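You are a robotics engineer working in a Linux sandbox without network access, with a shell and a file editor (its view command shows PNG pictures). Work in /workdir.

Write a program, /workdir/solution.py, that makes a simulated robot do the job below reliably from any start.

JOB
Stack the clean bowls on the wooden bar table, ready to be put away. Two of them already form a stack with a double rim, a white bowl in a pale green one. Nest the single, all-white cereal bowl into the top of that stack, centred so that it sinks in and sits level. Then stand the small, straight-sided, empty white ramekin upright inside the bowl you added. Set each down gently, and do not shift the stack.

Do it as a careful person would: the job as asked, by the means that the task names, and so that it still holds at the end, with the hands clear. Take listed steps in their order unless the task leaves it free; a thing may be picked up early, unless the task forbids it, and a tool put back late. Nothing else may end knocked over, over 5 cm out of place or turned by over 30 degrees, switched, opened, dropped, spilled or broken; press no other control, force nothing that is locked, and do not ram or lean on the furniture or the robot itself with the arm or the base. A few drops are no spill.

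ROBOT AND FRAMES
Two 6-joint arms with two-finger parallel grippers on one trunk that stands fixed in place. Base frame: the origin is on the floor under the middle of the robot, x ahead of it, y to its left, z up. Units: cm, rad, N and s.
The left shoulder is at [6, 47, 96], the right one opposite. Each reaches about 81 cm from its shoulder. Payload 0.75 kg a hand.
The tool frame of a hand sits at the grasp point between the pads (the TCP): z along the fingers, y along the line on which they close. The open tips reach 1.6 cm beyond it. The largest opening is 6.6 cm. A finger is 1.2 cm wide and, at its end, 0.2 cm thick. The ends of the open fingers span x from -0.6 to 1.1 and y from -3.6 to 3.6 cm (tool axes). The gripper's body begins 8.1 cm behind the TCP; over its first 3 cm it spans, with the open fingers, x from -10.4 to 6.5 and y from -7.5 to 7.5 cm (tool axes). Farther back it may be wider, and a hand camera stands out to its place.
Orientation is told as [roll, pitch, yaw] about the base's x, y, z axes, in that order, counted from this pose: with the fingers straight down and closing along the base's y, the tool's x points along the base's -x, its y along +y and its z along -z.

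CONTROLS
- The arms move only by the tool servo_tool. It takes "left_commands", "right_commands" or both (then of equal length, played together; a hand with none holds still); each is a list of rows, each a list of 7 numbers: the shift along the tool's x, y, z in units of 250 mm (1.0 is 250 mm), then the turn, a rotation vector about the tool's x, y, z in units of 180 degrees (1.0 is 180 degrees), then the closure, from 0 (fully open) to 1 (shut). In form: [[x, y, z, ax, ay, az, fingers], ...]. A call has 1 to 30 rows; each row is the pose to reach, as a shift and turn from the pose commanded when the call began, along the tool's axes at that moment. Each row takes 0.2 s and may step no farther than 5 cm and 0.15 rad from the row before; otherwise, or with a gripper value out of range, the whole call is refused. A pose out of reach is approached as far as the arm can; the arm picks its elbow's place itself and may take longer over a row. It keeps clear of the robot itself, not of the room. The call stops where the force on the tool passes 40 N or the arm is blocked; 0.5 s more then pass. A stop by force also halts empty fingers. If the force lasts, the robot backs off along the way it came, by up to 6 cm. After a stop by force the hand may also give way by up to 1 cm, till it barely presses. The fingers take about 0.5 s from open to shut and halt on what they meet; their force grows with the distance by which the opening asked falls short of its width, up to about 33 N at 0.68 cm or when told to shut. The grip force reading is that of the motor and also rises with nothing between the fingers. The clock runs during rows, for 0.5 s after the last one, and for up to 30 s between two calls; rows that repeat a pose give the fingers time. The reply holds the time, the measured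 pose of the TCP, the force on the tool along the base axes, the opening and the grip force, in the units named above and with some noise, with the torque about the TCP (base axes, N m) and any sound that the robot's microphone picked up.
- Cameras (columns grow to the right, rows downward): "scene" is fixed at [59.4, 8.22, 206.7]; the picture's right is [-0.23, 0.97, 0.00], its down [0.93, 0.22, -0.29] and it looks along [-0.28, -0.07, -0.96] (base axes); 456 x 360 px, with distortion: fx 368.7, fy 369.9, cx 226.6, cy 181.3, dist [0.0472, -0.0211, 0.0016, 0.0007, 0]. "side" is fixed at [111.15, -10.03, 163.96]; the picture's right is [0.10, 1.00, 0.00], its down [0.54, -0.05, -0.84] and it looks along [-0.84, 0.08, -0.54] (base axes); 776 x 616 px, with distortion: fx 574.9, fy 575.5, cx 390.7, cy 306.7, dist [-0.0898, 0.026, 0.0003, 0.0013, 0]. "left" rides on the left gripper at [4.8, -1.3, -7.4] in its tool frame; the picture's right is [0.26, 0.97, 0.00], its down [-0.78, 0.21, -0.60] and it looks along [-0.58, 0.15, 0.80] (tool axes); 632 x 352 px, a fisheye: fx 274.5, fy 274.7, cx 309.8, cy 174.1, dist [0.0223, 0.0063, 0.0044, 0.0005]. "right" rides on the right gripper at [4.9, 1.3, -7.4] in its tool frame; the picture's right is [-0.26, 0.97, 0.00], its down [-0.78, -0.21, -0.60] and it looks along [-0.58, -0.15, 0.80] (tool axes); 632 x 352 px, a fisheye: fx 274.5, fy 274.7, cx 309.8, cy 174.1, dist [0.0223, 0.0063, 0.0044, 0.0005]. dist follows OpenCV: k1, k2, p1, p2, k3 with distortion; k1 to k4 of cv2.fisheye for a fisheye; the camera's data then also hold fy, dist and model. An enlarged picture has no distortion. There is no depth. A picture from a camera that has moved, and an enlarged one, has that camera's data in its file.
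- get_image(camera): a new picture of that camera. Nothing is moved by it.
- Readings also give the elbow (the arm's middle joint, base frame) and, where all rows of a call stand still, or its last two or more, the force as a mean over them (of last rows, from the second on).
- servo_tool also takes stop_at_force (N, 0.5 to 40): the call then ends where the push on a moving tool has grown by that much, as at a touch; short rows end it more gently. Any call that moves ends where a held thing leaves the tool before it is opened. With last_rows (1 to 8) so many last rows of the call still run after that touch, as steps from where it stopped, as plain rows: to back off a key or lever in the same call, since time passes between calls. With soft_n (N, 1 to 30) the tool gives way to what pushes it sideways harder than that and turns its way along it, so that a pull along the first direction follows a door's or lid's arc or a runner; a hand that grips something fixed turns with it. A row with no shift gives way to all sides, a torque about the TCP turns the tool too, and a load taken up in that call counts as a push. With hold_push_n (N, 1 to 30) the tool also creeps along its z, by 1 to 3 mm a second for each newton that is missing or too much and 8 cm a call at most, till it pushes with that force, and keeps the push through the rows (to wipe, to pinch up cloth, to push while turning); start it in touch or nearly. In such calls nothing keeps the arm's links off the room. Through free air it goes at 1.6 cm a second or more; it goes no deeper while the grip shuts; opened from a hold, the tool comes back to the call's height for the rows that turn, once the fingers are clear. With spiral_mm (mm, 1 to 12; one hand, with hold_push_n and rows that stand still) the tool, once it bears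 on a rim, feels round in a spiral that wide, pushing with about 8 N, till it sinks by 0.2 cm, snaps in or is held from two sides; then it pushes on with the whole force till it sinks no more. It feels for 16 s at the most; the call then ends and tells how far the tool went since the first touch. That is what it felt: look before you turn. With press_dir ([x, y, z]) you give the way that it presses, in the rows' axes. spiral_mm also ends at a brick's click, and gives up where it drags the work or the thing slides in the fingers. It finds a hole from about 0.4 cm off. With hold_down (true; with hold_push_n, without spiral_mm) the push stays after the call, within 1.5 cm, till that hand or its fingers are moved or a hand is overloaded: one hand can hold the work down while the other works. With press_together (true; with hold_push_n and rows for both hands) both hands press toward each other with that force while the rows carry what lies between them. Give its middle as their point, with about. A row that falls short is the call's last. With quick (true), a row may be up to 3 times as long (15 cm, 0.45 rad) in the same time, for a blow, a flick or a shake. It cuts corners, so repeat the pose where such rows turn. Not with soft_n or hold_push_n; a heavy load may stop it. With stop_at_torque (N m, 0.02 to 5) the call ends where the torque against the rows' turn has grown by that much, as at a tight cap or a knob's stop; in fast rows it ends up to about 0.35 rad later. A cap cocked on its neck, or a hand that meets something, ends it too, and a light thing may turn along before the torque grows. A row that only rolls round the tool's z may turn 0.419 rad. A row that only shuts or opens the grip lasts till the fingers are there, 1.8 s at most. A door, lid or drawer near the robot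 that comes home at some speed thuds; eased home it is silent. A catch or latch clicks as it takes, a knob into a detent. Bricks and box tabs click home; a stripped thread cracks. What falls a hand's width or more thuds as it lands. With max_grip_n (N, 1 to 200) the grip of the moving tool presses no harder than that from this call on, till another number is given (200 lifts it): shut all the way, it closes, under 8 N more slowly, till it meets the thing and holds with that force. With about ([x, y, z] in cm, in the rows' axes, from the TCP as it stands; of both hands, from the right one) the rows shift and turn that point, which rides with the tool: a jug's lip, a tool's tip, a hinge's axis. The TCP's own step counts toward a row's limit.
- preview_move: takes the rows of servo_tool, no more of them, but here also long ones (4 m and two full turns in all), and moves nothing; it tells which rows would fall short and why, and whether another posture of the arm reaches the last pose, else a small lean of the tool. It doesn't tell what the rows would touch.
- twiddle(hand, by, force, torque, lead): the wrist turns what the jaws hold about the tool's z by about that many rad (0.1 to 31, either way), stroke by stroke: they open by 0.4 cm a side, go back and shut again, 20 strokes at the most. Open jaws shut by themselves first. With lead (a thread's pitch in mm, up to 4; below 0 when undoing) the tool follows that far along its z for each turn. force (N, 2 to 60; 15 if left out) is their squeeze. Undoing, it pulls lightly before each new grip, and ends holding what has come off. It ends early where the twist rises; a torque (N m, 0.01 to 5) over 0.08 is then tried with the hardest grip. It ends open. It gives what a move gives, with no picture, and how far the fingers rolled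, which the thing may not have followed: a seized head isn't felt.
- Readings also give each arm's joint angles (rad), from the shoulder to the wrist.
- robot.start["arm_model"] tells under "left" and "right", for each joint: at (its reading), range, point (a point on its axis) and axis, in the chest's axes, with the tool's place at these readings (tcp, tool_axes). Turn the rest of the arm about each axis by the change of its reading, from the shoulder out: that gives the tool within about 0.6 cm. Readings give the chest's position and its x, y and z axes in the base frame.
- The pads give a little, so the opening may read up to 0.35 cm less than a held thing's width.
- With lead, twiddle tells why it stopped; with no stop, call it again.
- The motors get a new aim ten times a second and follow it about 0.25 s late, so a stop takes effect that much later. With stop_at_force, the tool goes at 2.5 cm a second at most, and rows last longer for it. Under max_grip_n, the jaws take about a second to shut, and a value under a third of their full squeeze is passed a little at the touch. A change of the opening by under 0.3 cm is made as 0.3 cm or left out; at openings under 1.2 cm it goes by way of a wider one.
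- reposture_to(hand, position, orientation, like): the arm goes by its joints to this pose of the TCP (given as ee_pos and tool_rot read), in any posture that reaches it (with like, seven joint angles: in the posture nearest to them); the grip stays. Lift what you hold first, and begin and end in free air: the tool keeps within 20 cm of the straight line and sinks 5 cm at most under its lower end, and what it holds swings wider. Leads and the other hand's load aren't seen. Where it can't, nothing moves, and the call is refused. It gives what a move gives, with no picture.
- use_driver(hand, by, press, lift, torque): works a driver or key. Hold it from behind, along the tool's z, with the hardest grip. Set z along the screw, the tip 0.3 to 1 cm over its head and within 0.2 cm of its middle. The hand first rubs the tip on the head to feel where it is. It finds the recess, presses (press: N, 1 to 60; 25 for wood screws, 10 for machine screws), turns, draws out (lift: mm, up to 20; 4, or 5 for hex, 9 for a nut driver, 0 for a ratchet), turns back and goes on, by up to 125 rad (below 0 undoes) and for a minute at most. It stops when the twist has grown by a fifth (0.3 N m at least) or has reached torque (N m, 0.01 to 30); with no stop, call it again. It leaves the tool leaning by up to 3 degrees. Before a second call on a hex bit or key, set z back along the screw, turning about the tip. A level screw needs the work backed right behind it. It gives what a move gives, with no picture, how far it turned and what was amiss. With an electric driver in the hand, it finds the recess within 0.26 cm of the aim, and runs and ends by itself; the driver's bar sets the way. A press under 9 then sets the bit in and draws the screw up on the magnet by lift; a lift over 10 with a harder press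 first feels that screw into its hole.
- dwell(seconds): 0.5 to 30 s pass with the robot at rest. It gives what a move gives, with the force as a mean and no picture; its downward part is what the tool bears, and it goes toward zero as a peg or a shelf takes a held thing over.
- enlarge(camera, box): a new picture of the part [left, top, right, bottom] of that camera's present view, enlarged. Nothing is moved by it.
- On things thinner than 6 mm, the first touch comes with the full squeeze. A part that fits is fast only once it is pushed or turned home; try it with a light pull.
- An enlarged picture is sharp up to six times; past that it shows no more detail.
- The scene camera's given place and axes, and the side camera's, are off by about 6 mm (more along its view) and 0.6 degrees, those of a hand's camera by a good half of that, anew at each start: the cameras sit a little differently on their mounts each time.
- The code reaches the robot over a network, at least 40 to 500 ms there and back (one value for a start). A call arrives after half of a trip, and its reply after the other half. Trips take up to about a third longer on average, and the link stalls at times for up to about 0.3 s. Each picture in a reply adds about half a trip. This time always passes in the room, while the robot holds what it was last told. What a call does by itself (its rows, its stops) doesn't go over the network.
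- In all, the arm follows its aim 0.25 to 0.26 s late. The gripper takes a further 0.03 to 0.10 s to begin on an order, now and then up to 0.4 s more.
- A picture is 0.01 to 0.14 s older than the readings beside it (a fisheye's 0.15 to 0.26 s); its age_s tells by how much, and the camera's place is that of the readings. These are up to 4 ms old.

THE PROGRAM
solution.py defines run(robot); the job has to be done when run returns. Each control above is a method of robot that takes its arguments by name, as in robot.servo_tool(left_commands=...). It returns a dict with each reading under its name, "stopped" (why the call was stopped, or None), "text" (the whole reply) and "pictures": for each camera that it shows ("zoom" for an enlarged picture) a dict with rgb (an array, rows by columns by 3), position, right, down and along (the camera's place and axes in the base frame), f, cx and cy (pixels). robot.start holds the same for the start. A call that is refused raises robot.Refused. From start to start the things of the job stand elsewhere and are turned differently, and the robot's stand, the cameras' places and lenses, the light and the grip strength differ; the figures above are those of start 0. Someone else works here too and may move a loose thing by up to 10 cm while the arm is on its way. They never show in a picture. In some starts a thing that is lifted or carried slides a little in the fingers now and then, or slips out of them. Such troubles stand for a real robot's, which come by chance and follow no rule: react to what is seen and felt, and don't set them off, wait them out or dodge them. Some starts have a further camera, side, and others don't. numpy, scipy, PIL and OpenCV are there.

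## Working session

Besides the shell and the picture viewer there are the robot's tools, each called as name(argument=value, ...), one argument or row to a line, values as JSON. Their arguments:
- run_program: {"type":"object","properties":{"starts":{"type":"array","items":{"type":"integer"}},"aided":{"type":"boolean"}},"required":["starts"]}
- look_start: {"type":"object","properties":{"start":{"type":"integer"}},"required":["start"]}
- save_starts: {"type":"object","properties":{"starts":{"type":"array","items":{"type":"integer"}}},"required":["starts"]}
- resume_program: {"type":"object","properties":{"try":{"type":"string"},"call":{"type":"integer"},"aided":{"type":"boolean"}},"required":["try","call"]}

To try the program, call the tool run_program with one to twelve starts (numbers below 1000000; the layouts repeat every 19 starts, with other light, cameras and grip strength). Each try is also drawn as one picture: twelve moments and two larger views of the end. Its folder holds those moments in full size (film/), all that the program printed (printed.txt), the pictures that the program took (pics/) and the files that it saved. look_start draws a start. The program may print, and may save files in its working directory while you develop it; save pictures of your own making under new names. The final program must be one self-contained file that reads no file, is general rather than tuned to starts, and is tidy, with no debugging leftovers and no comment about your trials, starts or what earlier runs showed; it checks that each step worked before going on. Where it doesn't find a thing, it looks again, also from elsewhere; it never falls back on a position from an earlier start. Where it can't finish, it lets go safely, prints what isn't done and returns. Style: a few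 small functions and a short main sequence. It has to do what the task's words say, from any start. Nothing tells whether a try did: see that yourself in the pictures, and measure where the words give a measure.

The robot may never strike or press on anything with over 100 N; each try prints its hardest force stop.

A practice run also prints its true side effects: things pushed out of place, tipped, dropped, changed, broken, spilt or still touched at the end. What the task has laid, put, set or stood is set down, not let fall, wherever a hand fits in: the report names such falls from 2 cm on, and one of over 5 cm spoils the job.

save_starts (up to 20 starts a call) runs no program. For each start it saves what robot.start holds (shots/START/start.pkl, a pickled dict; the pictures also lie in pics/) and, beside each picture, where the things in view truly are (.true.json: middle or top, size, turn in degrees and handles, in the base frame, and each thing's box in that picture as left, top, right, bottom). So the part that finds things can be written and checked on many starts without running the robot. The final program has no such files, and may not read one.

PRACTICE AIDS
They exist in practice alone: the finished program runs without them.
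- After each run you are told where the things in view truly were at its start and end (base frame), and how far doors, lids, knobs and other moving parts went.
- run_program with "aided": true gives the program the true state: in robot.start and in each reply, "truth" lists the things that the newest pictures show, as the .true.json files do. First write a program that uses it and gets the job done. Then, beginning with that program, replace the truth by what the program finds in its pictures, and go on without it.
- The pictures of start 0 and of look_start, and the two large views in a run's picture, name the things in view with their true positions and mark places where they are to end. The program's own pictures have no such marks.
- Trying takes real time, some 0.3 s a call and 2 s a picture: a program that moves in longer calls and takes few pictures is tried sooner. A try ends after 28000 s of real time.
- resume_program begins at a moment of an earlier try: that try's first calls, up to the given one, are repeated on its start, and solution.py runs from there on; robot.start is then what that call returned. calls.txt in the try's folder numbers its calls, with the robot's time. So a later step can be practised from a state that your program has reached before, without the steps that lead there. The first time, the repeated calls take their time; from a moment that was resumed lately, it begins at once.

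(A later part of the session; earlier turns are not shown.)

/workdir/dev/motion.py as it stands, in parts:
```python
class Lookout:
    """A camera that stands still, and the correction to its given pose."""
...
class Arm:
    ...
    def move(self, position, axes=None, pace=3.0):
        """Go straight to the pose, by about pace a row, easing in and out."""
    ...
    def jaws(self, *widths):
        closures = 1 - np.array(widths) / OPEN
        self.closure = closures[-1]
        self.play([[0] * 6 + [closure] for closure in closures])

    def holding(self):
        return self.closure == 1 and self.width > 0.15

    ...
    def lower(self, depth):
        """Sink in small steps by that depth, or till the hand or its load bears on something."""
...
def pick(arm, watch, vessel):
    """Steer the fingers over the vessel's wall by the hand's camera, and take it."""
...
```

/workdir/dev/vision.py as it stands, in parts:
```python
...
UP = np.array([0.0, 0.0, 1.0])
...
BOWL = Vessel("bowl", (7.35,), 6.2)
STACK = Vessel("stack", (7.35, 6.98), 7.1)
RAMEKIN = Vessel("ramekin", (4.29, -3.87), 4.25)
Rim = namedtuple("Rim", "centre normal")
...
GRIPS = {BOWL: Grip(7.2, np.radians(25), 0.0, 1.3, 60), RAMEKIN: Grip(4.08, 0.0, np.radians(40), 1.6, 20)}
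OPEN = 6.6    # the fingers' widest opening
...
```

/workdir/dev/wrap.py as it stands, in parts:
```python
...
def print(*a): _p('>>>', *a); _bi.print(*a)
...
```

```bash
cd /workdir/runs/010_start11; ls; cat printed.txt | head -50; grep -v "outline\[" trace.txt | cut -c1-230 | head -150
```

```text
calls.txt
film
film.png
log.pkl
pics
printed.txt
solution.py
trace.txt
Looking again: a move was stopped: stopped in row 6 (left hand): the held thing left the tool; the commanded pose is now the measured one.
Looking again: a move was stopped: stopped in row 6 (left hand): the held thing left the tool; the commanded pose is now the measured one.
Looking again: a move was stopped: stopped in row 9 (left hand): the held thing left the tool; the commanded pose is now the measured one.
Not put in place: the ramekin; the ramekin is not to be seen.
  fit[search] stack sc#2 c[ 39.86  -7.   107.44] n[-0.  0.] dg0.9 share 0.55 [0.54] | true [46.0, 12.0, 104.0] t0 y90.0 err [ -6.12 -19.01   0.34] 
  fit[search] stack sc#3 c[ 45.6   12.98 108.45] n[-0.  0.] dg2.5 share 0.82 [0.82] | true [46.0, 12.0, 104.0] t0 y90.0 err [-0.39  0.98  1.35] 
  fit[search] bowl sc#5 c[ 39.89  -7.01 107.43] n[-0.  0.] dg2.3 share 1.00 [1.] | true [40.0, -8.0, 103.1] t0 y90.0 err [-0.1   0.98  1.23] 
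  fit[search] ramekin sc#7 c[ 28.03  14.01 105.41] n[0. 0.] dg1.6 share 0.98 [0.98] | true [28.0, 13.3, 102.1] t0 y80.0 err [0.02 0.71 1.19] 
#8 t12.1 __init__ n20 d[  1.08  26.99 -25.17] r108 p[29.46, -19.61, 140.15] F[-0.3, -1.7, -8.6] w6.6 g0.0 q6 2.386 
  fit[true_up] stack sc#10 c[ 45.48  12.96 107.21] n[-0.  0.] dg0.2 share 0.82 [0.82] | true [46.0, 12.0, 104.0] t0 y90.0 err [-0.52  0.96  0.11] 
  fit[true_up] stack si#12 c[ 45.59  12.74 106.76] n[ 0. -0.] dg0.4 share 0.63 [0.62] | true [46.0, 12.0, 104.0] t0 y90.0 err [-0.41  0.74 -0.34] 
  fit[true_up] stack ri#14 c[ 45.64  12.29 107.57] n[-0. -0.] dg0.8 share 0.59 [0.58] | true [46.0, 12.0, 104.0] t0 y90.0 err [-0.36  0.29  0.47] 
  swing 0 pitch 0
#15 t24.5 pick n17 d[ -3.99 -44.07  -2.57] r46 p[33.97, 2.92, 118.32] F[-9.5, 15.7, -12.3] w6.6 g0.1 q6 1.562 
  fit[pick] bowl le#16 c[ 40.22  -8.44 106.37] n[-0.07 -0.01] dg1.5 share 0.68 [0.68] | true [40.0, -8.0, 103.1] t0 y90.0 err [ 0.43 -0.39  0.17] 
#17 t28.0 pick n8 d[0.74 0.14 8.74] r4 p[35.78, -1.26, 110.94] F[-0.8, 1.5, 4.6] w6.6 g0.1 q6 1.583 
  fit[pick] bowl le#18 c[ 39.74  -8.59 106.26] n[-0.07 -0.01] dg0.5 share 0.60 [0.6] | true [40.0, -8.0, 103.1] t0 y90.0 err [-0.04 -0.55  0.07] 
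#19 t31.2 pick n5 d[0.45 0.81 3.29] r3 p[36.21, -2.23, 107.44] F[-8.0, 13.3, -4.0] w6.6 g0.1 q6 1.583 
  fit[pick] bowl le#20 c[ 39.55  -8.64 106.15] n[-0.07 -0.01] dg0.2 share 0.57 [0.57] | true [40.0, -8.0, 103.1] t0 y90.0 err [-0.23 -0.61 -0.04] 
#21 t33.9 lower n3 d[0.01 0.1  0.2 ] r0 p[36.2, -2.37, 107.34] F[-6.6, 12.3, -4.5] w6.6 g0.0 q6 1.583 
#22 t35.4 lower n3 d[0.01 0.1  0.2 ] r0 p[36.2, -2.35, 107.29] F[1.1, -2.4, 6.3] w6.6 g0.1 q6 1.585 
#23 t36.9 lower n3 d[0.01 0.1  0.2 ] r0 p[36.22, -2.35, 106.86] F[2.9, -5.6, 7.0] w6.6 g0.2 q6 1.585 
#24 t38.5 lower n3 d[0.01 0.1  0.2 ] r0 p[36.21, -2.39, 106.61] F[3.3, -5.3, 8.1] w6.6 g0.1 q6 1.585 
#25 t40.0 lower n3 d[0.01 0.1  0.2 ] r0 p[36.21, -2.41, 106.14] F[4.5, -6.9, 6.3] w6.6 g0.0 q6 1.585 
  fit[pick] bowl le#26 c[ 39.49  -8.68 106.15] n[-0.07 -0.01] dg0.1 share 0.54 [0.54] | true [40.0, -8.0, 103.1] t0 y90.0 err [-0.29 -0.64 -0.04] 
#27 t43.5 take n4 d[0. 0. 0.] r0 p[36.11, -2.51, 105.93] F[6.3, -12.9, 11.2] w0.49 g25.8 q6 1.585 
#28 t45.8 take n7 d[-0.19 -1.33 -2.68] r3 p[36.17, -2.56, 107.16] F[-2.9, 4.1, -9.3] w0.49 g26.2 q6 1.583 
  fit[take] bowl sc,si,ri#31 c[ 40.32  -6.44 107.7 ] n[0.02 0.06] dg2.7 share 0.51 [0.49 0.82 0.25] | true [40.5, -7.8, 104.5] t4 y96.0 err [-0.23  1.18  0.11] 
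#32 t50.9 carry n10 d[-3.77 -0.55 -8.42] r8 p[36.88, 0.18, 112.15] F[6.0, -10.1, 8.3] w0.0 g20.6 q6 1.609 stopped in row 6 (left hand): the held thing left the tool; the commanded pose is now the measured one
>>> Looking again: a move was stopped: stopped in row 6 (left hand): the held thing left the tool; the commanded pose is now the measured one.
#33 t52.2 withdraw n1 d[0. 0. 0.] r0 p[36.88, 0.18, 112.14] F[3.6, -4.9, 4.6] w1.39 g0.0 q6 1.609 
#34 t54.7 withdraw n8 d[-0. -0. -5.] r2 p[35.41, 1.59, 114.87] F[1.4, -2.0, -7.5] w1.39 g0.1 q6 1.611 
#35 t56.8 withdraw n6 d[-0.63  4.79 -7.6 ] r0 p[30.94, 8.38, 119.7] F[9.6, -13.5, 9.1] w1.39 g0.1 q6 1.616 
#36 t58.1 withdraw n1 d[0. 0. 0.] r0 p[30.85, 8.46, 119.69] F[9.3, -14.4, 10.4] w6.6 g0.1 q6 1.618 
#37 t62.0 withdraw n15 d[-20.86  30.4  -11.92] r46 p[30.08, 47.63, 115.9] F[9.0, -0.5, 5.7] w6.6 g0.0 q6 -0.037 
  fit[locate] bowl sc,si,ri#40 c[ 45.95  12.9  106.88] n[0.03 0.01] dg2.2 share 0.58 [0.62 0.68 0.41] | true [39.9, -5.8, 103.1] t0 y95.0 err [ 5.94 18.69  0.68] sage [46.0, 12.0, 104.0] y90.0
  fit[search] bowl sc#42 c[ 39.96  -4.89 105.95] n[-0.  0.] dg0.5 share 1.00 [1.] | true [39.9, -5.8, 103.1] t0 y95.0 err [ 0.07  0.9  -0.25] 
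  swing 0 pitch 0
#43 t71.1 pick n17 d[ -3.56 -42.74  -0.79] r42 p[33.15, 4.95, 117.78] F[-8.1, 15.5, -11.9] w6.6 g0.2 q6 1.571 
  fit[pick] bowl le#44 c[ 40.11  -6.33 106.33] n[-0.07 -0.02] dg1.5 share 0.68 [0.68] | true [39.9, -5.8, 103.1] t0 y95.0 err [ 0.42 -0.48  0.14] 
#45 t74.9 pick n8 d[ 0.33 -0.96  8.43] r4 p[35.68, 0.86, 110.89] F[-7.6, 13.2, -5.6] w6.6 g0.1 q6 1.578 
  fit[pick] bowl le#46 c[ 39.73  -6.4  106.2 ] n[-0.07 -0.02] dg0.4 share 0.59 [0.59] | true [39.9, -5.8, 103.1] t0 y95.0 err [ 0.04 -0.55  0.01] 
#47 t78.0 pick n5 d[0.46 0.58 3.32] r1 p[36.15, -0.21, 108.0] F[1.5, -1.4, 6.7] w6.6 g0.1 q6 1.581 
  fit[pick] bowl le#48 c[ 39.55  -6.44 106.17] n[-0.07 -0.01] dg0.2 share 0.57 [0.57] | true [39.9, -5.8, 103.1] t0 y95.0 err [-0.13 -0.59 -0.02] 
#49 t80.7 lower n3 d[0.01 0.1  0.2 ] r0 p[36.12, -0.29, 107.77] F[1.7, -2.7, 5.4] w6.6 g0.1 q6 1.581 
#50 t82.2 lower n3 d[0.01 0.1  0.2 ] r0 p[36.12, -0.34, 107.35] F[3.1, -4.3, 6.9] w6.6 g0.0 q6 1.581 
#51 t83.7 lower n3 d[0.01 0.1  0.2 ] r0 p[36.11, -0.34, 107.13] F[2.8, -3.2, 5.8] w6.6 g0.1 q6 1.583 
#52 t85.3 lower n3 d[0.01 0.1  0.2 ] r0 p[36.13, -0.39, 106.76] F[4.1, -3.9, 7.1] w6.6 g0.0 q6 1.583 
#53 t86.8 lower n3 d[0.01 0.1  0.2 ] r0 p[36.08, -0.33, 106.33] F[4.4, -8.0, 7.6] w6.6 g0.0 q6 1.583 
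  fit[pick] bowl le#54 c[ 39.4   -6.46 106.19] n[-0.07 -0.01] dg0.2 share 0.55 [0.55] | true [39.9, -5.8, 103.1] t0 y95.0 err [-0.28 -0.62 -0.  ] 
#55 t90.4 take n4 d[0. 0. 0.] r0 p[36.08, -0.44, 106.24] F[-1.9, 3.0, 0.8] w0.36 g25.8 q6 1.583 
#56 t92.8 take n7 d[-0.2  -1.33 -2.68] r0 p[36.0, -0.35, 109.03] F[-12.8, 19.7, -14.7] w0.36 g25.7 q6 1.58 
  fit[take] bowl sc,si,ri#59 c[ 40.43  -4.   109.11] n[0.07 0.08] dg2.8 share 0.54 [0.51 0.73 0.4 ] | true [40.5, -5.4, 106.0] t6 y104.0 err [-0.28  1.17  0.02] 
#60 t98.1 carry n8 d[-2.14 -1.24 -6.34] r9 p[36.92, 1.4, 112.95] F[2.1, -2.0, -10.7] w0.36 g25.9 q6 1.637 
  fit[carry] bowl sc,si,ri#63 c[ 41.72  -1.85 113.41] n[-0.05  0.07] dg0.2 share 0.62 [0.47 0.93 0.47] | true [42.2, -3.2, 110.4] t5 y108.0 err [-0.34  1.14 -0.08] 
#64 t104.5 carry n13 d[-11.03   7.41  -5.15] r14 p[39.98, 15.12, 116.2] F[11.5, -13.4, 4.4] w0.36 g26.0 q6 1.648 
  fit[carry] bowl sc,si,ri#67 c[ 45.76  12.55 115.2 ] n[0.04 0.06] dg1.3 share 0.57 [0.42 0.88 0.4 ] | true [46.0, 11.4, 112.3] t4 y119.0 err [-0.36  0.97 -0.19] 
  fit[carry] stack sc,si,ri#70 c[ 45.62  12.96 107.08] n[-0. -0.] dg0.0 share 0.38 [0.51 0.32 0.31] | true [46.0, 12.0, 104.0] t0 y90.0 err [-0.38  0.96 -0.02] 
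#71 t111.9 centre n5 d[0.3  1.66 2.52] r4 p[39.84, 15.68, 113.19] F[12.6, -13.7, 7.4] w0.36 g26.0 q6 1.674 
  fit[centre] bowl sc,si,ri#74 c[ 45.61  13.22 112.07] n[ 0.01 -0.01] dg0.1 share 0.53 [0.42 0.82 0.34] | true [46.0, 12.3, 109.1] t1 y119.0 err [-0.43  0.95 -0.13] 
#75 t116.2 centre n4 d[0.6  0.63 1.71] r1 p[39.98, 15.44, 111.3] F[12.6, -14.4, 6.1] w0.36 g26.8 q6 1.7 
  fit[centre] bowl sc,si,ri#78 c[ 45.8   13.   110.28] n[ 0.   -0.01] dg0.0 share 0.55 [0.41 0.83 0.41] | true [46.2, 12.0, 107.3] t0 y120.0 err [-0.41  1.02 -0.12] 
#79 t120.6 centre n3 d[ 0.15  0.09 -0.08] r0 p[39.83, 15.41, 111.21] F[12.8, -14.1, 4.4] w0.36 g25.5 q6 1.705 
  fit[centre] bowl sc,si,ri#82 c[ 45.64  12.98 110.23] n[ 0.   -0.01] dg0.0 share 0.56 [0.38 0.86 0.43] | true [46.1, 12.0, 107.2] t0 y120.0 err [-0.47  1.   -0.07] 
#83 t124.7 lower n3 d[0.05 0.09 0.19] r0 p[39.77, 15.41, 111.11] F[12.3, -13.8, 5.7] w0.36 g26.2 q6 1.707 
#84 t126.3 lower n3 d[0.05 0.09 0.19] r0 p[39.79, 15.41, 110.93] F[12.3, -13.5, 5.3] w0.36 g26.3 q6 1.709 
#85 t127.8 lower n3 d[0.05 0.09 0.19] r0 p[39.77, 15.41, 110.71] F[11.9, -14.7, 5.2] w0.36 g26.8 q6 1.71 
#86 t129.4 lower n3 d[0.05 0.09 0.19] r0 p[39.78, 15.39, 110.43] F[12.7, -14.5, 4.7] w0.36 g25.9 q6 1.714 
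#87 t131.0 lower n3 d[0.05 0.09 0.19] r0 p[39.75, 15.41, 110.22] F[11.9, -13.8, 5.5] w0.36 g26.0 q6 1.716 
#88 t132.6 lower n3 d[0.05 0.09 0.19] r0 p[39.75, 15.42, 109.98] F[11.5, -12.0, 3.4] w0.36 g26.4 q6 1.719 
#89 t134.1 lower n3 d[0.05 0.09 0.19] r0 p[39.77, 15.41, 109.88] F[11.1, -13.0, 4.9] w0.36 g26.2 q6 1.721 
#90 t135.6 lower n3 d[0.05 0.09 0.19] r0 p[39.78, 15.38, 109.72] F[10.4, -12.5, 4.5] w0.36 g26.7 q6 1.723 
#91 t137.1 lower n3 d[0.05 0.1  0.19] r0 p[39.77, 15.37, 109.52] F[10.7, -13.3, 3.9] w0.36 g25.9 q6 1.726 
#92 t138.6 lower n3 d[0.05 0.1  0.19] r0 p[39.75, 15.37, 109.46] F[10.1, -12.8, 7.0] w0.36 g25.9 q6 1.733 
#93 t140.1 lower n3 d[0.05 0.1  0.19] r0 p[39.74, 15.38, 109.44] F[10.5, -12.7, 6.7] w0.36 g24.9 q6 1.735 
#94 t141.6 lower n3 d[0.05 0.1  0.19] r0 p[39.73, 15.4, 109.42] F[10.3, -12.2, 7.8] w0.36 g26.0 q6 1.735 
#95 t143.3 lower n3 d[0.05 0.1  0.19] r0 p[39.69, 15.41, 109.4] F[10.4, -11.5, 8.6] w0.36 g26.1 q6 1.737 
#96 t144.8 lower n3 d[-0.05 -0.11 -0.22] r0 p[39.69, 15.42, 109.4] F[2.9, -3.0, -2.8] w0.36 g25.9 q6 1.737 
  fit[set_down] bowl sc,si,ri#99 c[ 45.57  13.   108.63] n[-0.02  0.01] dg0.1 share 0.57 [0.39 0.8  0.52] | true [46.0, 12.0, 105.6] t1 y120.0 err [-0.37  0.97 -0.07] sage [46.0, 12.0, 104.1] y90.0
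#100 t149.2 set_down n2 d[0. 0. 0.] r0 p[39.73, 15.47, 109.45] F[3.7, -5.7, 0.3] w1.39 g0.1 q6 1.747 
  fit[set_down] bowl sc,si,ri#103 c[ 45.58  12.97 108.53] n[-0.01  0.  ] dg0.1 share 0.58 [0.41 0.82 0.53] | true [46.0, 12.0, 105.5] t1 y120.0 err [-0.39  0.97 -0.07] sage [46.0, 12.0, 104.1] y89.0
#104 t153.4 take n4 d[0. 0. 0.] r0 p[39.7, 15.52, 109.49] F[7.6, -7.6, 3.7] w0.36 g26.2 q6 1.747 
#105 t155.8 take n7 d[-0.66 -1.36 -2.59] r0 p[39.37, 15.61, 112.44] F[-7.0, 7.9, -12.5] w0.36 g26.0 q6 1.714 
  fit[take] bowl sc,si,ri#108 c[ 45.16  13.   111.41] n[-0.01  0.  ] dg0.3 share 0.58 [0.42 0.9  0.44] | true [45.6, 12.0, 108.4] t1 y120.0 err [-0.42  1.   -0.09] 
#109 t160.3 centre n4 d[-1.43 -0.44 -0.46] r9 p[40.46, 16.42, 112.64] F[-1.9, -0.2, -6.5] w0.36 g25.9 q6 1.471 
  fit[centre] bowl sc,si,ri#112 c[ 45.5   12.85 111.57] n[ 0.01 -0.  ] dg0.3 share 0.57 [0.47 0.83 0.41] | true [45.9, 11.9, 108.5] t1 y111.0 err [-0.43  0.97 -0.03] 
#113 t164.7 centre n4 d[0.11 0.62 1.22] r1 p[40.87, 16.34, 111.46] F[10.3, -13.1, 6.1] w0.36 g26.0 q6 1.464 
  fit[centre] bowl sc,si,ri#116 c[ 45.88  12.76 110.32] n[0.01 0.  ] dg0.1 share 0.56 [0.47 0.82 0.4 ] | true [46.3, 11.8, 107.3] t0 y110.0 err [-0.44  0.95 -0.08] 
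#117 t169.0 centre n3 d[ 0.07  0.28 -0.16] r0 p[40.66, 16.57, 111.14] F[12.3, -13.3, 5.1] w0.36 g26.0 q6 1.464 
  fit[centre] bowl sc,si,ri#120 c[ 45.65  12.97 110.04] n[ 0.01 -0.  ] dg0.1 share 0.57 [0.47 0.83 0.4 ] | true [46.0, 12.0, 107.0] t1 y110.0 err [-0.39  0.98 -0.06] 
#121 t173.2 lower n3 d[0.05 0.1  0.19] r0 p[40.59, 16.57, 110.94] F[13.1, -12.8, 4.2] w0.36 g25.8 q6 1.464 
#122 t174.7 lower n3 d[0.05 0.1  0.19] r0 p[40.63, 16.53, 110.9] F[11.6, -10.8, 5.6] w0.36 g25.8 q6 1.464 
#123 t176.3 lower n3 d[0.05 0.1  0.19] r0 p[40.63, 16.55, 110.64] F[11.9, -12.1, 5.6] w0.36 g26.1 q6 1.464 
#124 t177.8 lower n3 d[0.05 0.1  0.19] r0 p[40.61, 16.56, 110.38] F[12.7, -12.7, 5.0] w0.36 g26.1 q6 1.468 
#125 t179.3 lower n3 d[0.05 0.1  0.19] r0 p[40.6, 16.53, 110.26] F[11.3, -10.3, 5.5] w0.36 g25.7 q6 1.471 
#126 t180.8 lower n3 d[0.05 0.1  0.19] r0 p[40.57, 16.54, 110.08] F[11.4, -11.6, 5.1] w0.36 g26.1 q6 1.471 
#127 t182.3 lower n3 d[0.05 0.1  0.19] r0 p[40.56, 16.57, 109.89] F[11.8, -12.0, 6.2] w0.36 g26.0 q6 1.473 
#128 t183.9 lower n3 d[0.05 0.1  0.19] r0 p[40.54, 16.57, 109.75] F[10.2, -10.4, 5.7] w0.36 g25.6 q6 1.473 
#129 t185.4 lower n3 d[0.05 0.1  0.19] r0 p[40.53, 16.58, 109.73] F[10.7, -11.6, 7.0] w0.36 g26.0 q6 1.473 
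#130 t187.0 lower n3 d[0.05 0.1  0.19] r0 p[40.53, 16.59, 109.71] F[11.3, -11.5, 8.8] w0.36 g25.3 q6 1.473 
#131 t188.5 lower n3 d[-0.05 -0.11 -0.22] r0 p[40.52, 16.59, 109.71] F[6.5, -5.0, -2.0] w0.36 g26.0 q6 1.473 
  fit[set_down] bowl sc,si,ri#134 c[ 45.54  12.97 108.91] n[-0.01  0.02] dg0.2 share 0.59 [0.49 0.82 0.47] | true [46.0, 11.9, 105.9] t1 y110.0 err [-0.41  1.01 -0.09] sage [45.9, 12.0, 104.1] y88.0
#135 t192.8 set_down n2 d[0. 0. 0.] r0 p[40.49, 16.62, 109.76] F[-1.0, 1.4, -7.2] w1.39 g0.2 q6 1.473 
  fit[set_down] bowl sc,si,ri#138 c[ 45.54  12.97 108.9 ] n[-0.01  0.02] dg0.0 share 0.60 [0.47 0.81 0.51] | true [46.0, 11.9, 105.8] t1 y110.0 err [-0.42  1.02  0.  ] sage [45.9, 12.0, 104.1] y88.0
#139 t197.2 take n4 d[0. 0. 0.] r0 p[40.52, 16.65, 109.88] F[2.8, -1.7, -0.6] w0.36 g25.9 q6 1.473 
#140 t199.8 take n7 d[-0.65 -1.36 -2.6 ] r0 p[40.3, 16.86, 113.02] F[-5.2, 7.2, -12.8] w0.49 g25.8 q6 1.457 
  fit[take] bowl sc,si,ri#143 c[ 45.    13.27 109.49] n[ 0.26 -0.2 ] dg2.8 share 0.59 [0.25 0.91 0.62] | true [44.7, 12.9, 106.7] t19 y108.0 err [-0.51  1.   -0.13] 
#144 t205.2 centre n6 d[-1.47  0.14 -0.44] r22 p[41.38, 17.74, 113.57] F[-2.4, 2.9, -4.4] w0.0 g20.3 q6 1.122 stopped in row 6 (left hand): the held thing left the tool; the commanded pose is now the measured one
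>>> Looking again: a move was stopped: stopped in row 6 (left hand): the held thing left the tool; the commanded pose is now the measured one.
#145 t206.6 withdraw n1 d[0. 0. 0.] r0 p[41.38, 17.75, 113.58] F[-1.7, 1.4, -4.0] w1.39 g0.0 q6 1.122 
#146 t208.9 withdraw n7 d[ 0.  0. -5.] r0 p[38.88, 19.87, 116.19] F[6.9, -6.2, -1.4] w1.39 g0.0 q6 1.122 
#147 t210.9 withdraw n5 d[ 1.46  2.93 -7.82] r0 p[32.43, 25.05, 119.5] F[7.7, -7.0, 6.7] w1.39 g0.1 q6 1.131 
#148 t212.4 withdraw n1 d[0. 0. 0.] r0 p[32.4, 25.2, 119.48] F[9.1, -4.3, 8.3] w6.6 g0.0 q6 1.145 
#149 t215.5 withdraw n11 d[-9.12 17.8  -9.72] r56 p[29.9, 47.12, 115.99] F[-8.4, -1.0, -11.0] w6.6 g0.1 q6 -0.021 
  fit[locate] bowl sc,si,ri#152 c[ 45.78  12.93 109.34] n[ 0.15 -0.21] dg0.3 share 0.73 [0.98 0.77 0.45] | true [45.7, 12.6, 106.4] t15 y103.0 err [-0.4   0.99 -0.05] sage [46.4, 11.6, 104.1] y85.0
  swing 0 pitch 0
#153 t221.7 pick n13 d[ -9.16 -28.83  -6.94] r56 p[39.01, 18.42, 123.3] F[-10.7, 11.1, -16.7] w6.6 g0.0 q6 1.576 
  fit[pick] bowl le#154 c[ 46.54  11.74 109.77] n[ 0.1  -0.25] dg1.5 share 0.59 [0.61] | true [45.7, 12.6, 106.4] t15 y103.0 err [ 0.53 -0.1   0.38] 
#155 t225.4 pick n8 d[0.95 0.4  7.64] r11 p[41.0, 15.97, 116.55] F[1.8, -0.7, 4.1] w6.6 g0.0 q6 1.583 
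  fit[pick] bowl le#156 c[ 46.28  11.48 109.63] n[ 0.1  -0.24] dg0.4 share 0.60 [0.6] | true [45.7, 12.6, 106.4] t15 y103.0 err [ 0.28 -0.36  0.24] 
#157 t227.9 pick n1 d[0. 0. 0.] r0 p[41.03, 15.91, 116.15] F[-13.7, 13.0, -14.1] w2.81 g0.0 q6 1.583 
#158 t229.8 pick n5 d[0.24 0.8  3.14] r5 p[41.15, 15.9, 113.24] F[-1.6, -0.2, 4.4] w2.81 g0.1 q6 1.573 
  fit[pick] bowl le#159 c[ 46.12  11.37 109.58] n[ 0.1  -0.25] dg0.2 share 0.53 [0.53] | true [45.7, 12.6, 106.4] t15 y103.0 err [ 0.12 -0.47  0.19] 
#160 t232.6 lower n3 d[0.03 0.05 0.21] r0 p[41.19, 15.94, 112.94] F[2.3, -3.1, 7.9] w2.81 g0.0 q6 1.573 
#161 t234.1 lower n3 d[0.03 0.04 0.21] r0 p[41.21, 15.93, 112.7] F[3.0, -4.6, 8.3] w2.81 g0.0 q6 1.573 
#162 t235.7 lower n3 d[0.03 0.04 0.21] r0 p[41.27, 15.9, 112.1] F[5.8, -5.9, 8.9] w2.81 g0.0 q6 1.574 
#163 t237.2 lower n3 d[0.03 0.04 0.21] r0 p[41.31, 15.86, 111.94] F[6.1, -6.8, 7.8] w2.81 g0.1 q6 1.574 
#164 t238.8 lower n3 d[0.03 0.04 0.21] r0 p[41.36, 15.84, 111.44] F[8.5, -9.0, 9.4] w2.81 g0.0 q6 1.574 
  fit[pick] bowl le#165 c[ 46.06  11.31 109.54] n[ 0.09 -0.25] dg0.1 share 0.52 [0.51] | true [45.7, 12.6, 106.4] t15 y103.0 err [ 0.07 -0.52  0.15] 
#166 t241.9 take n4 d[0. 0. 0.] r0 p[41.34, 15.87, 111.4] F[2.6, -1.5, 2.1] w0.54 g26.3 q6 1.574 
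#167 t244.2 take n7 d[-0.37 -0.55 -2.93] r2 p[41.21, 15.93, 114.59] F[-15.3, 14.5, -17.9] w0.54 g26.3 q6 1.564 
  fit[take] bowl sc,si,ri#170 c[ 45.91  12.72 112.82] n[ 0.11 -0.19] dg1.7 share 0.49 [0.09 0.88 0.48] | true [46.0, 12.3, 110.0] t12 y103.0 err [-0.44  0.99 -0.21] 
#171 t248.6 carry n4 d[-0.22 -0.1  -1.49] r13 p[41.44, 15.77, 114.48] F[15.1, -15.8, 9.3] w0.54 g26.4 q6 1.592 
  fit[carry] bowl sc,si,ri#174 c[ 46.43  12.47 113.98] n[ 0.03 -0.02] dg0.4 share 0.55 [0.47 0.82 0.37] | true [46.7, 11.6, 111.0] t2 y104.0 err [-0.35  0.94 -0.11] 
#175 t253.3 carry n4 d[ 0.09  0.36 -1.56] r2 p[40.66, 16.4, 115.81] F[15.7, -13.6, 9.6] w0.54 g25.7 q6 1.602 
  fit[carry] bowl sc,si,ri#178 c[ 45.72  13.11 115.51] n[0.01 0.  ] dg0.0 share 0.58 [0.51 0.88 0.37] | true [46.1, 12.1, 112.6] t0 y105.0 err [-0.4   1.   -0.19] 
  fit[carry] stack sc,si,ri#181 c[ 46.07  12.55 107.13] n[0. 0.] dg0.6 share 0.39 [0.5  0.35 0.32] | true [46.5, 11.6, 104.1] t0 y85.0 err [-0.44  0.94 -0.07] 
#182 t260.9 centre n5 d[0.36 0.79 3.14] r1 p[41.04, 15.86, 112.64] F[14.3, -13.3, 7.4] w0.54 g26.0 q6 1.607 
  fit[centre] bowl sc,si,ri#185 c[ 46.13  12.58 112.4 ] n[0. 0.] dg0.1 share 0.53 [0.5  0.76 0.33] | true [46.5, 11.6, 109.4] t0 y105.0 err [-0.39  0.97 -0.1 ] 
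#186 t265.0 centre n4 d[0.19 0.91 1.86] r0 p[41.07, 15.73, 110.52] F[14.5, -12.9, 5.9] w0.56 g26.1 q6 1.618 
  fit[centre] bowl sc,si,ri#189 c[ 46.14  12.46 110.29] n[-0.   -0.01] dg0.0 share 0.58 [0.51 0.82 0.38] | true [46.6, 11.5, 107.3] t0 y105.0 err [-0.46  0.99 -0.11] 
#190 t269.0 lower n3 d[0.02 0.09 0.2 ] r0 p[41.0, 15.7, 110.39] F[13.4, -12.0, 4.3] w0.56 g26.1 q6 1.621 
#191 t270.6 lower n3 d[0.02 0.09 0.2 ] r0 p[41.04, 15.66, 110.29] F[12.9, -11.8, 5.0] w0.56 g26.3 q6 1.621 
#192 t272.1 lower n3 d[0.02 0.09 0.2 ] r0 p[41.0, 15.67, 109.98] F[13.4, -12.7, 4.6] w0.56 g26.0 q6 1.621 
#193 t273.6 lower n3 d[0.02 0.09 0.2 ] r0 p[41.0, 15.66, 109.66] F[14.3, -12.6, 4.9] w0.56 g26.0 q6 1.623 
#194 t275.3 lower n3 d[0.02 0.09 0.2 ] r0 p[41.02, 15.64, 109.64] F[13.1, -10.9, 4.9] w0.56 g26.6 q6 1.623 
#195 t276.8 lower n3 d[0.02 0.09 0.2 ] r0 p[41.03, 15.65, 109.49] F[13.2, -11.5, 5.1] w0.56 g25.9 q6 1.627 
#196 t278.3 lower n3 d[0.02 0.1  0.2 ] r0 p[41.02, 15.69, 109.35] F[12.9, -11.5, 5.3] w0.54 g25.8 q6 1.628 
#197 t279.8 lower n3 d[0.02 0.1  0.2 ] r0 p[40.95, 15.74, 109.07] F[13.1, -12.1, 4.2] w0.54 g26.4 q6 1.632 
#198 t281.3 lower n3 d[0.02 0.1  0.2 ] r0 p[40.95, 15.79, 109.0] F[13.0, -10.9, 5.2] w0.54 g26.1 q6 1.634 
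#199 t282.9 lower n3 d[0.02 0.1  0.2 ] r0 p[40.96, 15.78, 108.99] F[10.9, -9.4, 7.2] w0.54 g26.0 q6 1.634 
#200 t284.3 lower n3 d[0.02 0.1  0.2 ] r0 p[40.96, 15.79, 108.96] F[10.3, -10.6, 8.2] w0.54 g26.5 q6 1.634 
#201 t285.9 lower n3 d[-0.02 -0.11 -0.22] r0 p[40.95, 15.79, 108.96] F[1.5, -0.7, -6.1] w0.54 g26.5 q6 1.634 
  fit[set_down] bowl sc,si,ri#204 c[ 46.09  12.56 108.92] n[-0.02  0.01] dg0.1 share 0.57 [0.47 0.81 0.47] | true [46.5, 11.5, 105.9] t1 y106.0 err [-0.35  1.04 -0.08] sage [46.5, 11.6, 104.1] y85.0
```

```bash
cd /workdir; ls; ls shots | head -50; python3 - <<'E'
import json,glob
for s in list(range(19))+list(range(100,120)):
    f=sorted(glob.glob(f'shots/{s}/pics/*side.true.json'))
    d=json.load(open(f[0]))
    th=d if isinstance(d,list) else d.get('things',d)
    print(s,s%19,[(t['name'][:6],t.get('centre'),t.get('yaw')) for t in th if any(k in t['name'] for k in('bowl','ramekin'))])
print(json.dumps(d)[:3000])
E
```

```text
dev
m1.png
m2.png
m3.png
pics
runs
shots
solution.py
start0
0
1
10
100
101
102
103
104
105
106
107
108
109
11
110
111
112
113
114
115
116
117
118
119
12
13
14
15
16
17
18
2
3
4
5
6
7
8
9
0 0 [('cereal', [45.0, -3.0, 103.1], 90.0), ('pantry', None, 90.0), ('rameki', [33.8, 18.4, 102.1], -4.0), ('sage b', [51.0, 17.0, 104.0], 90.0), ('cereal', [51.0, 17.0, 103.1], 90.0)]
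1 1 [('cereal', [50.0, -3.0, 103.1], 90.0), ('pantry', None, 90.0), ('rameki', [40.5, 11.0, 102.1], -17.0), ('sage b', [56.0, 17.0, 104.0], 90.0), ('cereal', [56.0, 17.0, 103.1], 90.0)]
2 2 [('cereal', [35.8, -6.3, 103.1], -95.0), ('pantry', None, 90.0), ('rameki', [33.9, 11.5, 102.1], 63.0), ('sage b', [51.0, 17.0, 104.0], 90.0), ('cereal', [51.0, 17.0, 103.1], 90.0)]
3 3 [('cereal', [45.0, -8.0, 103.1], 90.0), ('pantry', None, 90.0), ('rameki', [35.5, 11.8, 102.1], -55.0), ('sage b', [51.0, 12.0, 104.0], 90.0), ('cereal', [51.0, 12.0, 103.1], 90.0)]
4 4 [('cereal', [40.0, -13.0, 103.1], 90.0), ('pantry', None, 90.0), ('rameki', [30.4, 3.6, 102.1], -171.0), ('sage b', [46.0, 7.0, 104.0], 90.0), ('cereal', [46.0, 7.0, 103.1], 90.0)]
5 5 [('cereal', [50.0, -3.0, 103.1], 90.0), ('pantry', None, 90.0), ('rameki', [39.5, 14.0, 102.1], 0.0), ('sage b', [56.0, 17.0, 104.0], 90.0), ('cereal', [56.0, 17.0, 103.1], 90.0)]
6 6 [('cereal', [31.9, -1.8, 103.1], -114.0), ('pantry', None, 90.0), ('rameki', [29.3, 22.0, 102.1], -13.0), ('sage b', [46.0, 17.0, 104.0], 90.0), ('cereal', [46.0, 17.0, 103.1], 90.0)]
7 7 [('cereal', [32.4, -10.1, 103.1], 20.0), ('pantry', None, 90.0), ('rameki', [29.3, 16.9, 102.1], -131.0), ('sage b', [46.0, 12.0, 104.0], 90.0), ('cereal', [46.0, 12.0, 103.1], 90.0)]
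8 8 [('cereal', [40.0, -8.0, 103.1], 90.0), ('pantry', None, 90.0), ('rameki', [29.9, 16.3, 102.1], 96.0), ('sage b', [46.0, 12.0, 104.0], 90.0), ('cereal', [46.0, 12.0, 103.1], 90.0)]
9 9 [('cereal', [42.4, -4.2, 103.1], -14.0), ('pantry', None, 90.0), ('rameki', [38.4, 18.9, 102.1], 15.0), ('sage b', [56.0, 17.0, 104.0], 90.0), ('cereal', [56.0, 17.0, 103.1], 90.0)]
10 10 [('cereal', [45.0, -13.0, 103.1], 90.0), ('pantry', None, 90.0), ('rameki', [33.3, 9.1, 102.1], -4.0)]
11 11 [('cereal', [40.0, -8.0, 103.1], 90.0), ('pantry', None, 90.0), ('rameki', [28.0, 13.3, 102.1], 80.0), ('sage b', [46.0, 12.0, 104.0], 90.0), ('cereal', [46.0, 12.0, 103.1], 90.0)]
12 12 [('cereal', [31.1, -15.4, 103.1], 87.0), ('pantry', None, 90.0), ('rameki', [30.5, 5.4, 102.1], 54.0), ('sage b', [46.0, 7.0, 104.0], 90.0), ('cereal', [46.0, 7.0, 103.1], 90.0)]
13 13 [('cereal', [32.6, -16.3, 103.1], 98.0), ('pantry', None, 90.0), ('rameki', [31.6, 4.4, 102.1], -177.0), ('sage b', [46.0, 7.0, 104.0], 90.0)]
14 14 [('cereal', [33.6, -13.9, 103.1], 4.0), ('pantry', None, 90.0), ('rameki', [32.5, 5.9, 102.1], -81.0), ('sage b', [46.0, 7.0, 104.0], 90.0), ('cereal', [46.0, 7.0, 103.1], 90.0)]
15 15 [('cereal', [40.0, -8.0, 103.1], 90.0), ('pantry', None, 90.0), ('rameki', [28.5, 7.1, 102.1], -100.0), ('sage b', [46.0, 12.0, 104.0], 90.0), ('cereal', [46.0, 12.0, 103.1], 90.0)]
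16 16 [('cereal', [40.0, -13.0, 103.1], 90.0), ('pantry', None, 90.0), ('rameki', [32.2, 2.1, 102.1], -94.0), ('sage b', [46.0, 7.0, 104.0], 90.0)]
17 17 [('cereal', [37.3, -8.6, 103.1], -84.0), ('pantry', None, 90.0), ('rameki', [34.3, 6.1, 102.1], -165.0), ('sage b', [51.0, 12.0, 104.0], 90.0), ('cereal', [51.0, 12.0, 103.1], 90.0)]
18 18 [('cereal', [45.0, -8.0, 103.1], 90.0), ('pantry', None, 90.0), ('rameki', [33.5, 6.9, 102.1], -78.0), ('sage b', [51.0, 12.0, 104.0], 90.0), ('cereal', [51.0, 12.0, 103.1], 90.0)]
100 5 [('cereal', [50.0, -3.0, 103.1], 90.0), ('pantry', None, 90.0), ('rameki', [39.5, 14.0, 102.1], 0.0), ('sage b', [56.0, 17.0, 104.0], 90.0), ('cereal', [56.0, 17.0, 103.1], 90.0)]
101 6 [('cereal', [31.9, -1.8, 103.1], -114.0), ('pantry', None, 90.0), ('rameki', [29.3, 22.0, 102.1], -13.0), ('sage b', [46.0, 17.0, 104.0], 90.0), ('cereal', [46.0, 17.0, 103.1], 90.0)]
102 7 [('cereal', [32.4, -10.1, 103.1], 20.0), ('pantry', None, 90.0), ('rameki', [29.3, 16.9, 102.1], -131.0), ('sage b', [46.0, 12.0, 104.0], 90.0), ('cereal', [46.0, 12.0, 103.1], 90.0)]
103 8 [('cereal', [40.0, -8.0, 103.1], 90.0), ('pantry', None, 90.0), ('rameki', [29.9, 16.3, 102.1], 96.0), ('sage b', [46.0, 12.0, 104.0], 90.0), ('cereal', [46.0, 12.0, 103.1], 90.0)]
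104 9 [('cereal', [42.4, -4.2, 103.1], -14.0), ('pantry', None, 90.0), ('rameki', [38.4, 18.9, 102.1], 15.0), ('sage b', [56.0, 17.0, 104.0], 90.0), ('cereal', [56.0, 17.0, 103.1], 90.0)]
105 10 [('cereal', [45.0, -13.0, 103.1], 90.0), ('pantry', None, 90.0), ('rameki', [33.3, 9.1, 102.1], -4.0)]
106 11 [('cereal', [40.0, -8.0, 103.1], 90.0), ('pantry', None, 90.0), ('rameki', [28.0, 13.3, 102.1], 80.0), ('sage b', [46.0, 12.0, 104.0], 90.0), ('cereal', [46.0, 12.0, 103.1], 90.0)]
107 12 [('cereal', [31.1, -15.4, 103.1], 87.0), ('pantry', None, 90.0), ('rameki', [30.5, 5.4, 102.1], 54.0), ('sage b', [46.0, 7.0, 104.0], 90.0), ('cereal', [46.0, 7.0, 103.1], 90.0)]
108 13 [('cereal', [32.6, -16.3, 103.1], 98.0), ('pantry', None, 90.0), ('rameki', [31.6, 4.4, 102.1], -177.0), ('sage b', [46.0, 7.0, 104.0], 90.0)]
109 14 [('cereal', [33.6, -13.9, 103.1], 4.0), ('pantry', None, 90.0), ('rameki', [32.5, 5.9, 102.1], -81.0), ('sage b', [46.0, 7.0, 104.0], 90.0), ('cereal', [46.0, 7.0, 103.1], 90.0)]
110 15 [('cereal', [40.0, -8.0, 103.1], 90.0), ('pantry', None, 90.0), ('rameki', [28.5, 7.1, 102.1], -100.0), ('sage b', [46.0, 12.0, 104.0], 90.0), ('cereal', [46.0, 12.0, 103.1], 90.0)]
111 16 [('cereal', [40.0, -13.0, 103.1], 90.0), ('pantry', None, 90.0), ('rameki', [32.2, 2.1, 102.1], -94.0), ('sage b', [46.0, 7.0, 104.0], 90.0)]
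112 17 [('cereal', [37.3, -8.6, 103.1], -84.0), ('pantry', None, 90.0), ('rameki', [34.3, 6.1, 102.1], -165.0), ('sage b', [51.0, 12.0, 104.0], 90.0), ('cereal', [51.0, 12.0, 103.1], 90.0)]
113 18 [('cereal', [45.0, -8.0, 103.1], 90.0), ('pantry', None, 90.0), ('rameki', [33.5, 6.9, 102.1], -78.0), ('sage b', [51.0, 12.0, 104.0], 90.0), ('cereal', [51.0, 12.0, 103.1], 90.0)]
114 0 [('cereal', [45.0, -3.0, 103.1], 90.0), ('pantry', None, 90.0), ('rameki', [33.8, 18.4, 102.1], -4.0), ('sage b', [51.0, 17.0, 104.0], 90.0), ('cereal', [51.0, 17.0, 103.1], 90.0)]
115 1 [('cereal', [50.0, -3.0, 103.1], 90.0), ('pantry', None, 90.0), ('rameki', [40.5, 11.0, 102.1], -17.0), ('sage b', [56.0, 17.0, 104.0], 90.0), ('cereal', [56.0, 17.0, 103.1], 90.0)]
116 2 [('cereal', [35.8, -6.3, 103.1], -95.0), ('pantry', None, 90.0), ('rameki', [33.9, 11.5, 102.1], 63.0), ('sage b', [51.0, 17.0, 104.0], 90.0), ('cereal', [51.0, 17.0, 103.1], 90.0)]
117 3 [('cereal', [45.0, -8.0, 103.1], 90.0), ('pantry', None, 90.0), ('rameki', [35.5, 11.8, 102.1], -55.0), ('sage b', [51.0, 12.0, 104.0], 90.0), ('cereal', [51.0, 12.0, 103.1], 90.0)]
118 4 [('cereal', [40.0, -13.0, 103.1], 90.0), ('pantry', None, 90.0), ('rameki', [30.4, 3.6, 102.1], -171.0), ('sage b', [46.0, 7.0, 104.0], 90.0), ('cereal', [46.0, 7.0, 103.1], 90.0)]
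119 5 [('cereal', [50.0, -3.0, 103.1], 90.0), ('pantry', None, 90.0), ('rameki', [39.5, 14.0, 102.1], 0.0), ('sage b', [56.0, 17.0, 104.0], 90.0), ('cereal', [56.0, 17.0, 103.1], 90.0)]
{"time_s": 0.0, "things": [{"name": "cereal bowl", "centre": [50.0, -3.0, 103.1], "size": [14.8, 14.1, 6.2], "yaw": 90.0, "tilt": 0, "foot_top_z": [100.0, 106.2], "box": [268, 342, 357, 410]}, {"name": "pantry bowl", "top": [56.0, 17.0, 100.5], "size": [5.2, 5.2], "yaw": 90.0}, {"name": "ramekin", "centre": [39.5, 14.0, 102.1], "size": [8.6, 8.6, 4.2], "yaw": 0.0, "tilt": 0, "foot_top_z": [100.0, 104.2], "box": [403, 345, 453, 391]}, {"name": "sage bowl", "centre": [56.0, 17.0, 104.0], "size": [14.8, 14.1, 6.2], "yaw": 90.0, "tilt": 0, "foot_top_z": [100.9, 107.1], "box": [369, 385, 466, 457]}, {"name": "cereal bowl", "centre": [56.0, 17.0, 103.1], "size": [14.8, 14.1, 6.2], "yaw": 90.0, "tilt": 0, "foot_top_z": [100.0, 106.2], "box": [369, 424, 465, 466]}]}
```

View /workdir/start0/pics/000_side.png

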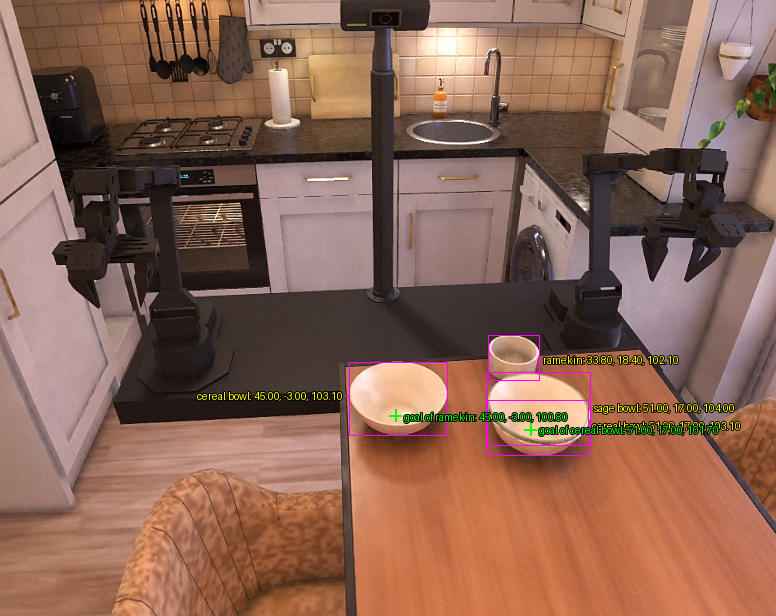

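```bash
cd /workdir/dev; cat > exp_deep.py <<'E'

# ======== experiment: how a deep grip holds
GRIPS[BOWL] = GRIPS[BOWL]._replace(depth=2.8)
GRIPS[RAMEKIN] = GRIPS[RAMEKIN]._replace(depth=3.0)
class W2(Watch):
    def __init__(self, robot):
        self.lookouts = [Lookout(robot, "side", 0)]
        self.rims = {}
        for t in robot.start['truth']:
            if 'centre' not in t: continue
            c = np.array(t['centre'])
            if t['name'] == 'ramekin': self.rims[RAMEKIN] = Rim(c + 2.12 * UP, UP)
            if t['name'] == 'sage bowl': self.rims[STACK] = Rim(c + 3.1 * UP, UP)
            if t['name'] == 'cereal bowl' and BOWL not in self.rims: self.rims[BOWL] = Rim(c + 3.1 * UP, UP)
        if STACK not in self.rims: self.rims[STACK] = Rim(self.rims[BOWL].centre + [6, 20, .9], UP)
_read = Arm.read
def read(self, reply): _read(self, reply); self.reply = reply
Arm.read = read
def take(arm, watch, vessel):
    arm.jaws(*np.linspace(arm.width, 0, 4)[1:], 0)
    arm.source = arm.position, arm.axes
def show(arm, vessel, tag):
    want = 'ramekin' if vessel is RAMEKIN else 'cereal bowl'
    t = [t for t in arm.reply['truth'] if t['name'] == want][0]
    print(tag, 't', arm.reply['time'], 'in hand', (t['centre'] - arm.position) @ arm.axes, 'centre', t['centre'], 'tilt', t['tilt'], 'yaw', t['yaw'], 'w', arm.width, arm.reply['left_finger_force'])
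def _run(robot):
    arm = Arm(robot, 'left'); watch = W2(robot)
    for vessel in (BOWL, RAMEKIN):
        try:
            pick(arm, watch, vessel)
            robot.get_image(camera='side')
            arm.move(arm.position); show(arm, vessel, 'shut')
            p, a = arm.source
            for k in range(4):
                for h in (2.5, 5, 9, 5, 2):
                    arm.move(p + h * UP, a, pace=1.3); show(arm, vessel, f'{vessel.name} {k} h{h}')
        except Trouble as t:
            print(t); show(arm, vessel, 'lost')
        if arm.holding(): arm.lower(3)
        arm.jaws(3); arm.move(arm.position - 6 * arm.axes[:, 2]); arm.move(arm.position + 8 * UP); arm.jaws(OPEN)
E
cat vision.py motion.py wrap.py exp_deep.py > ../solution.py
```

```text
(no output)
```

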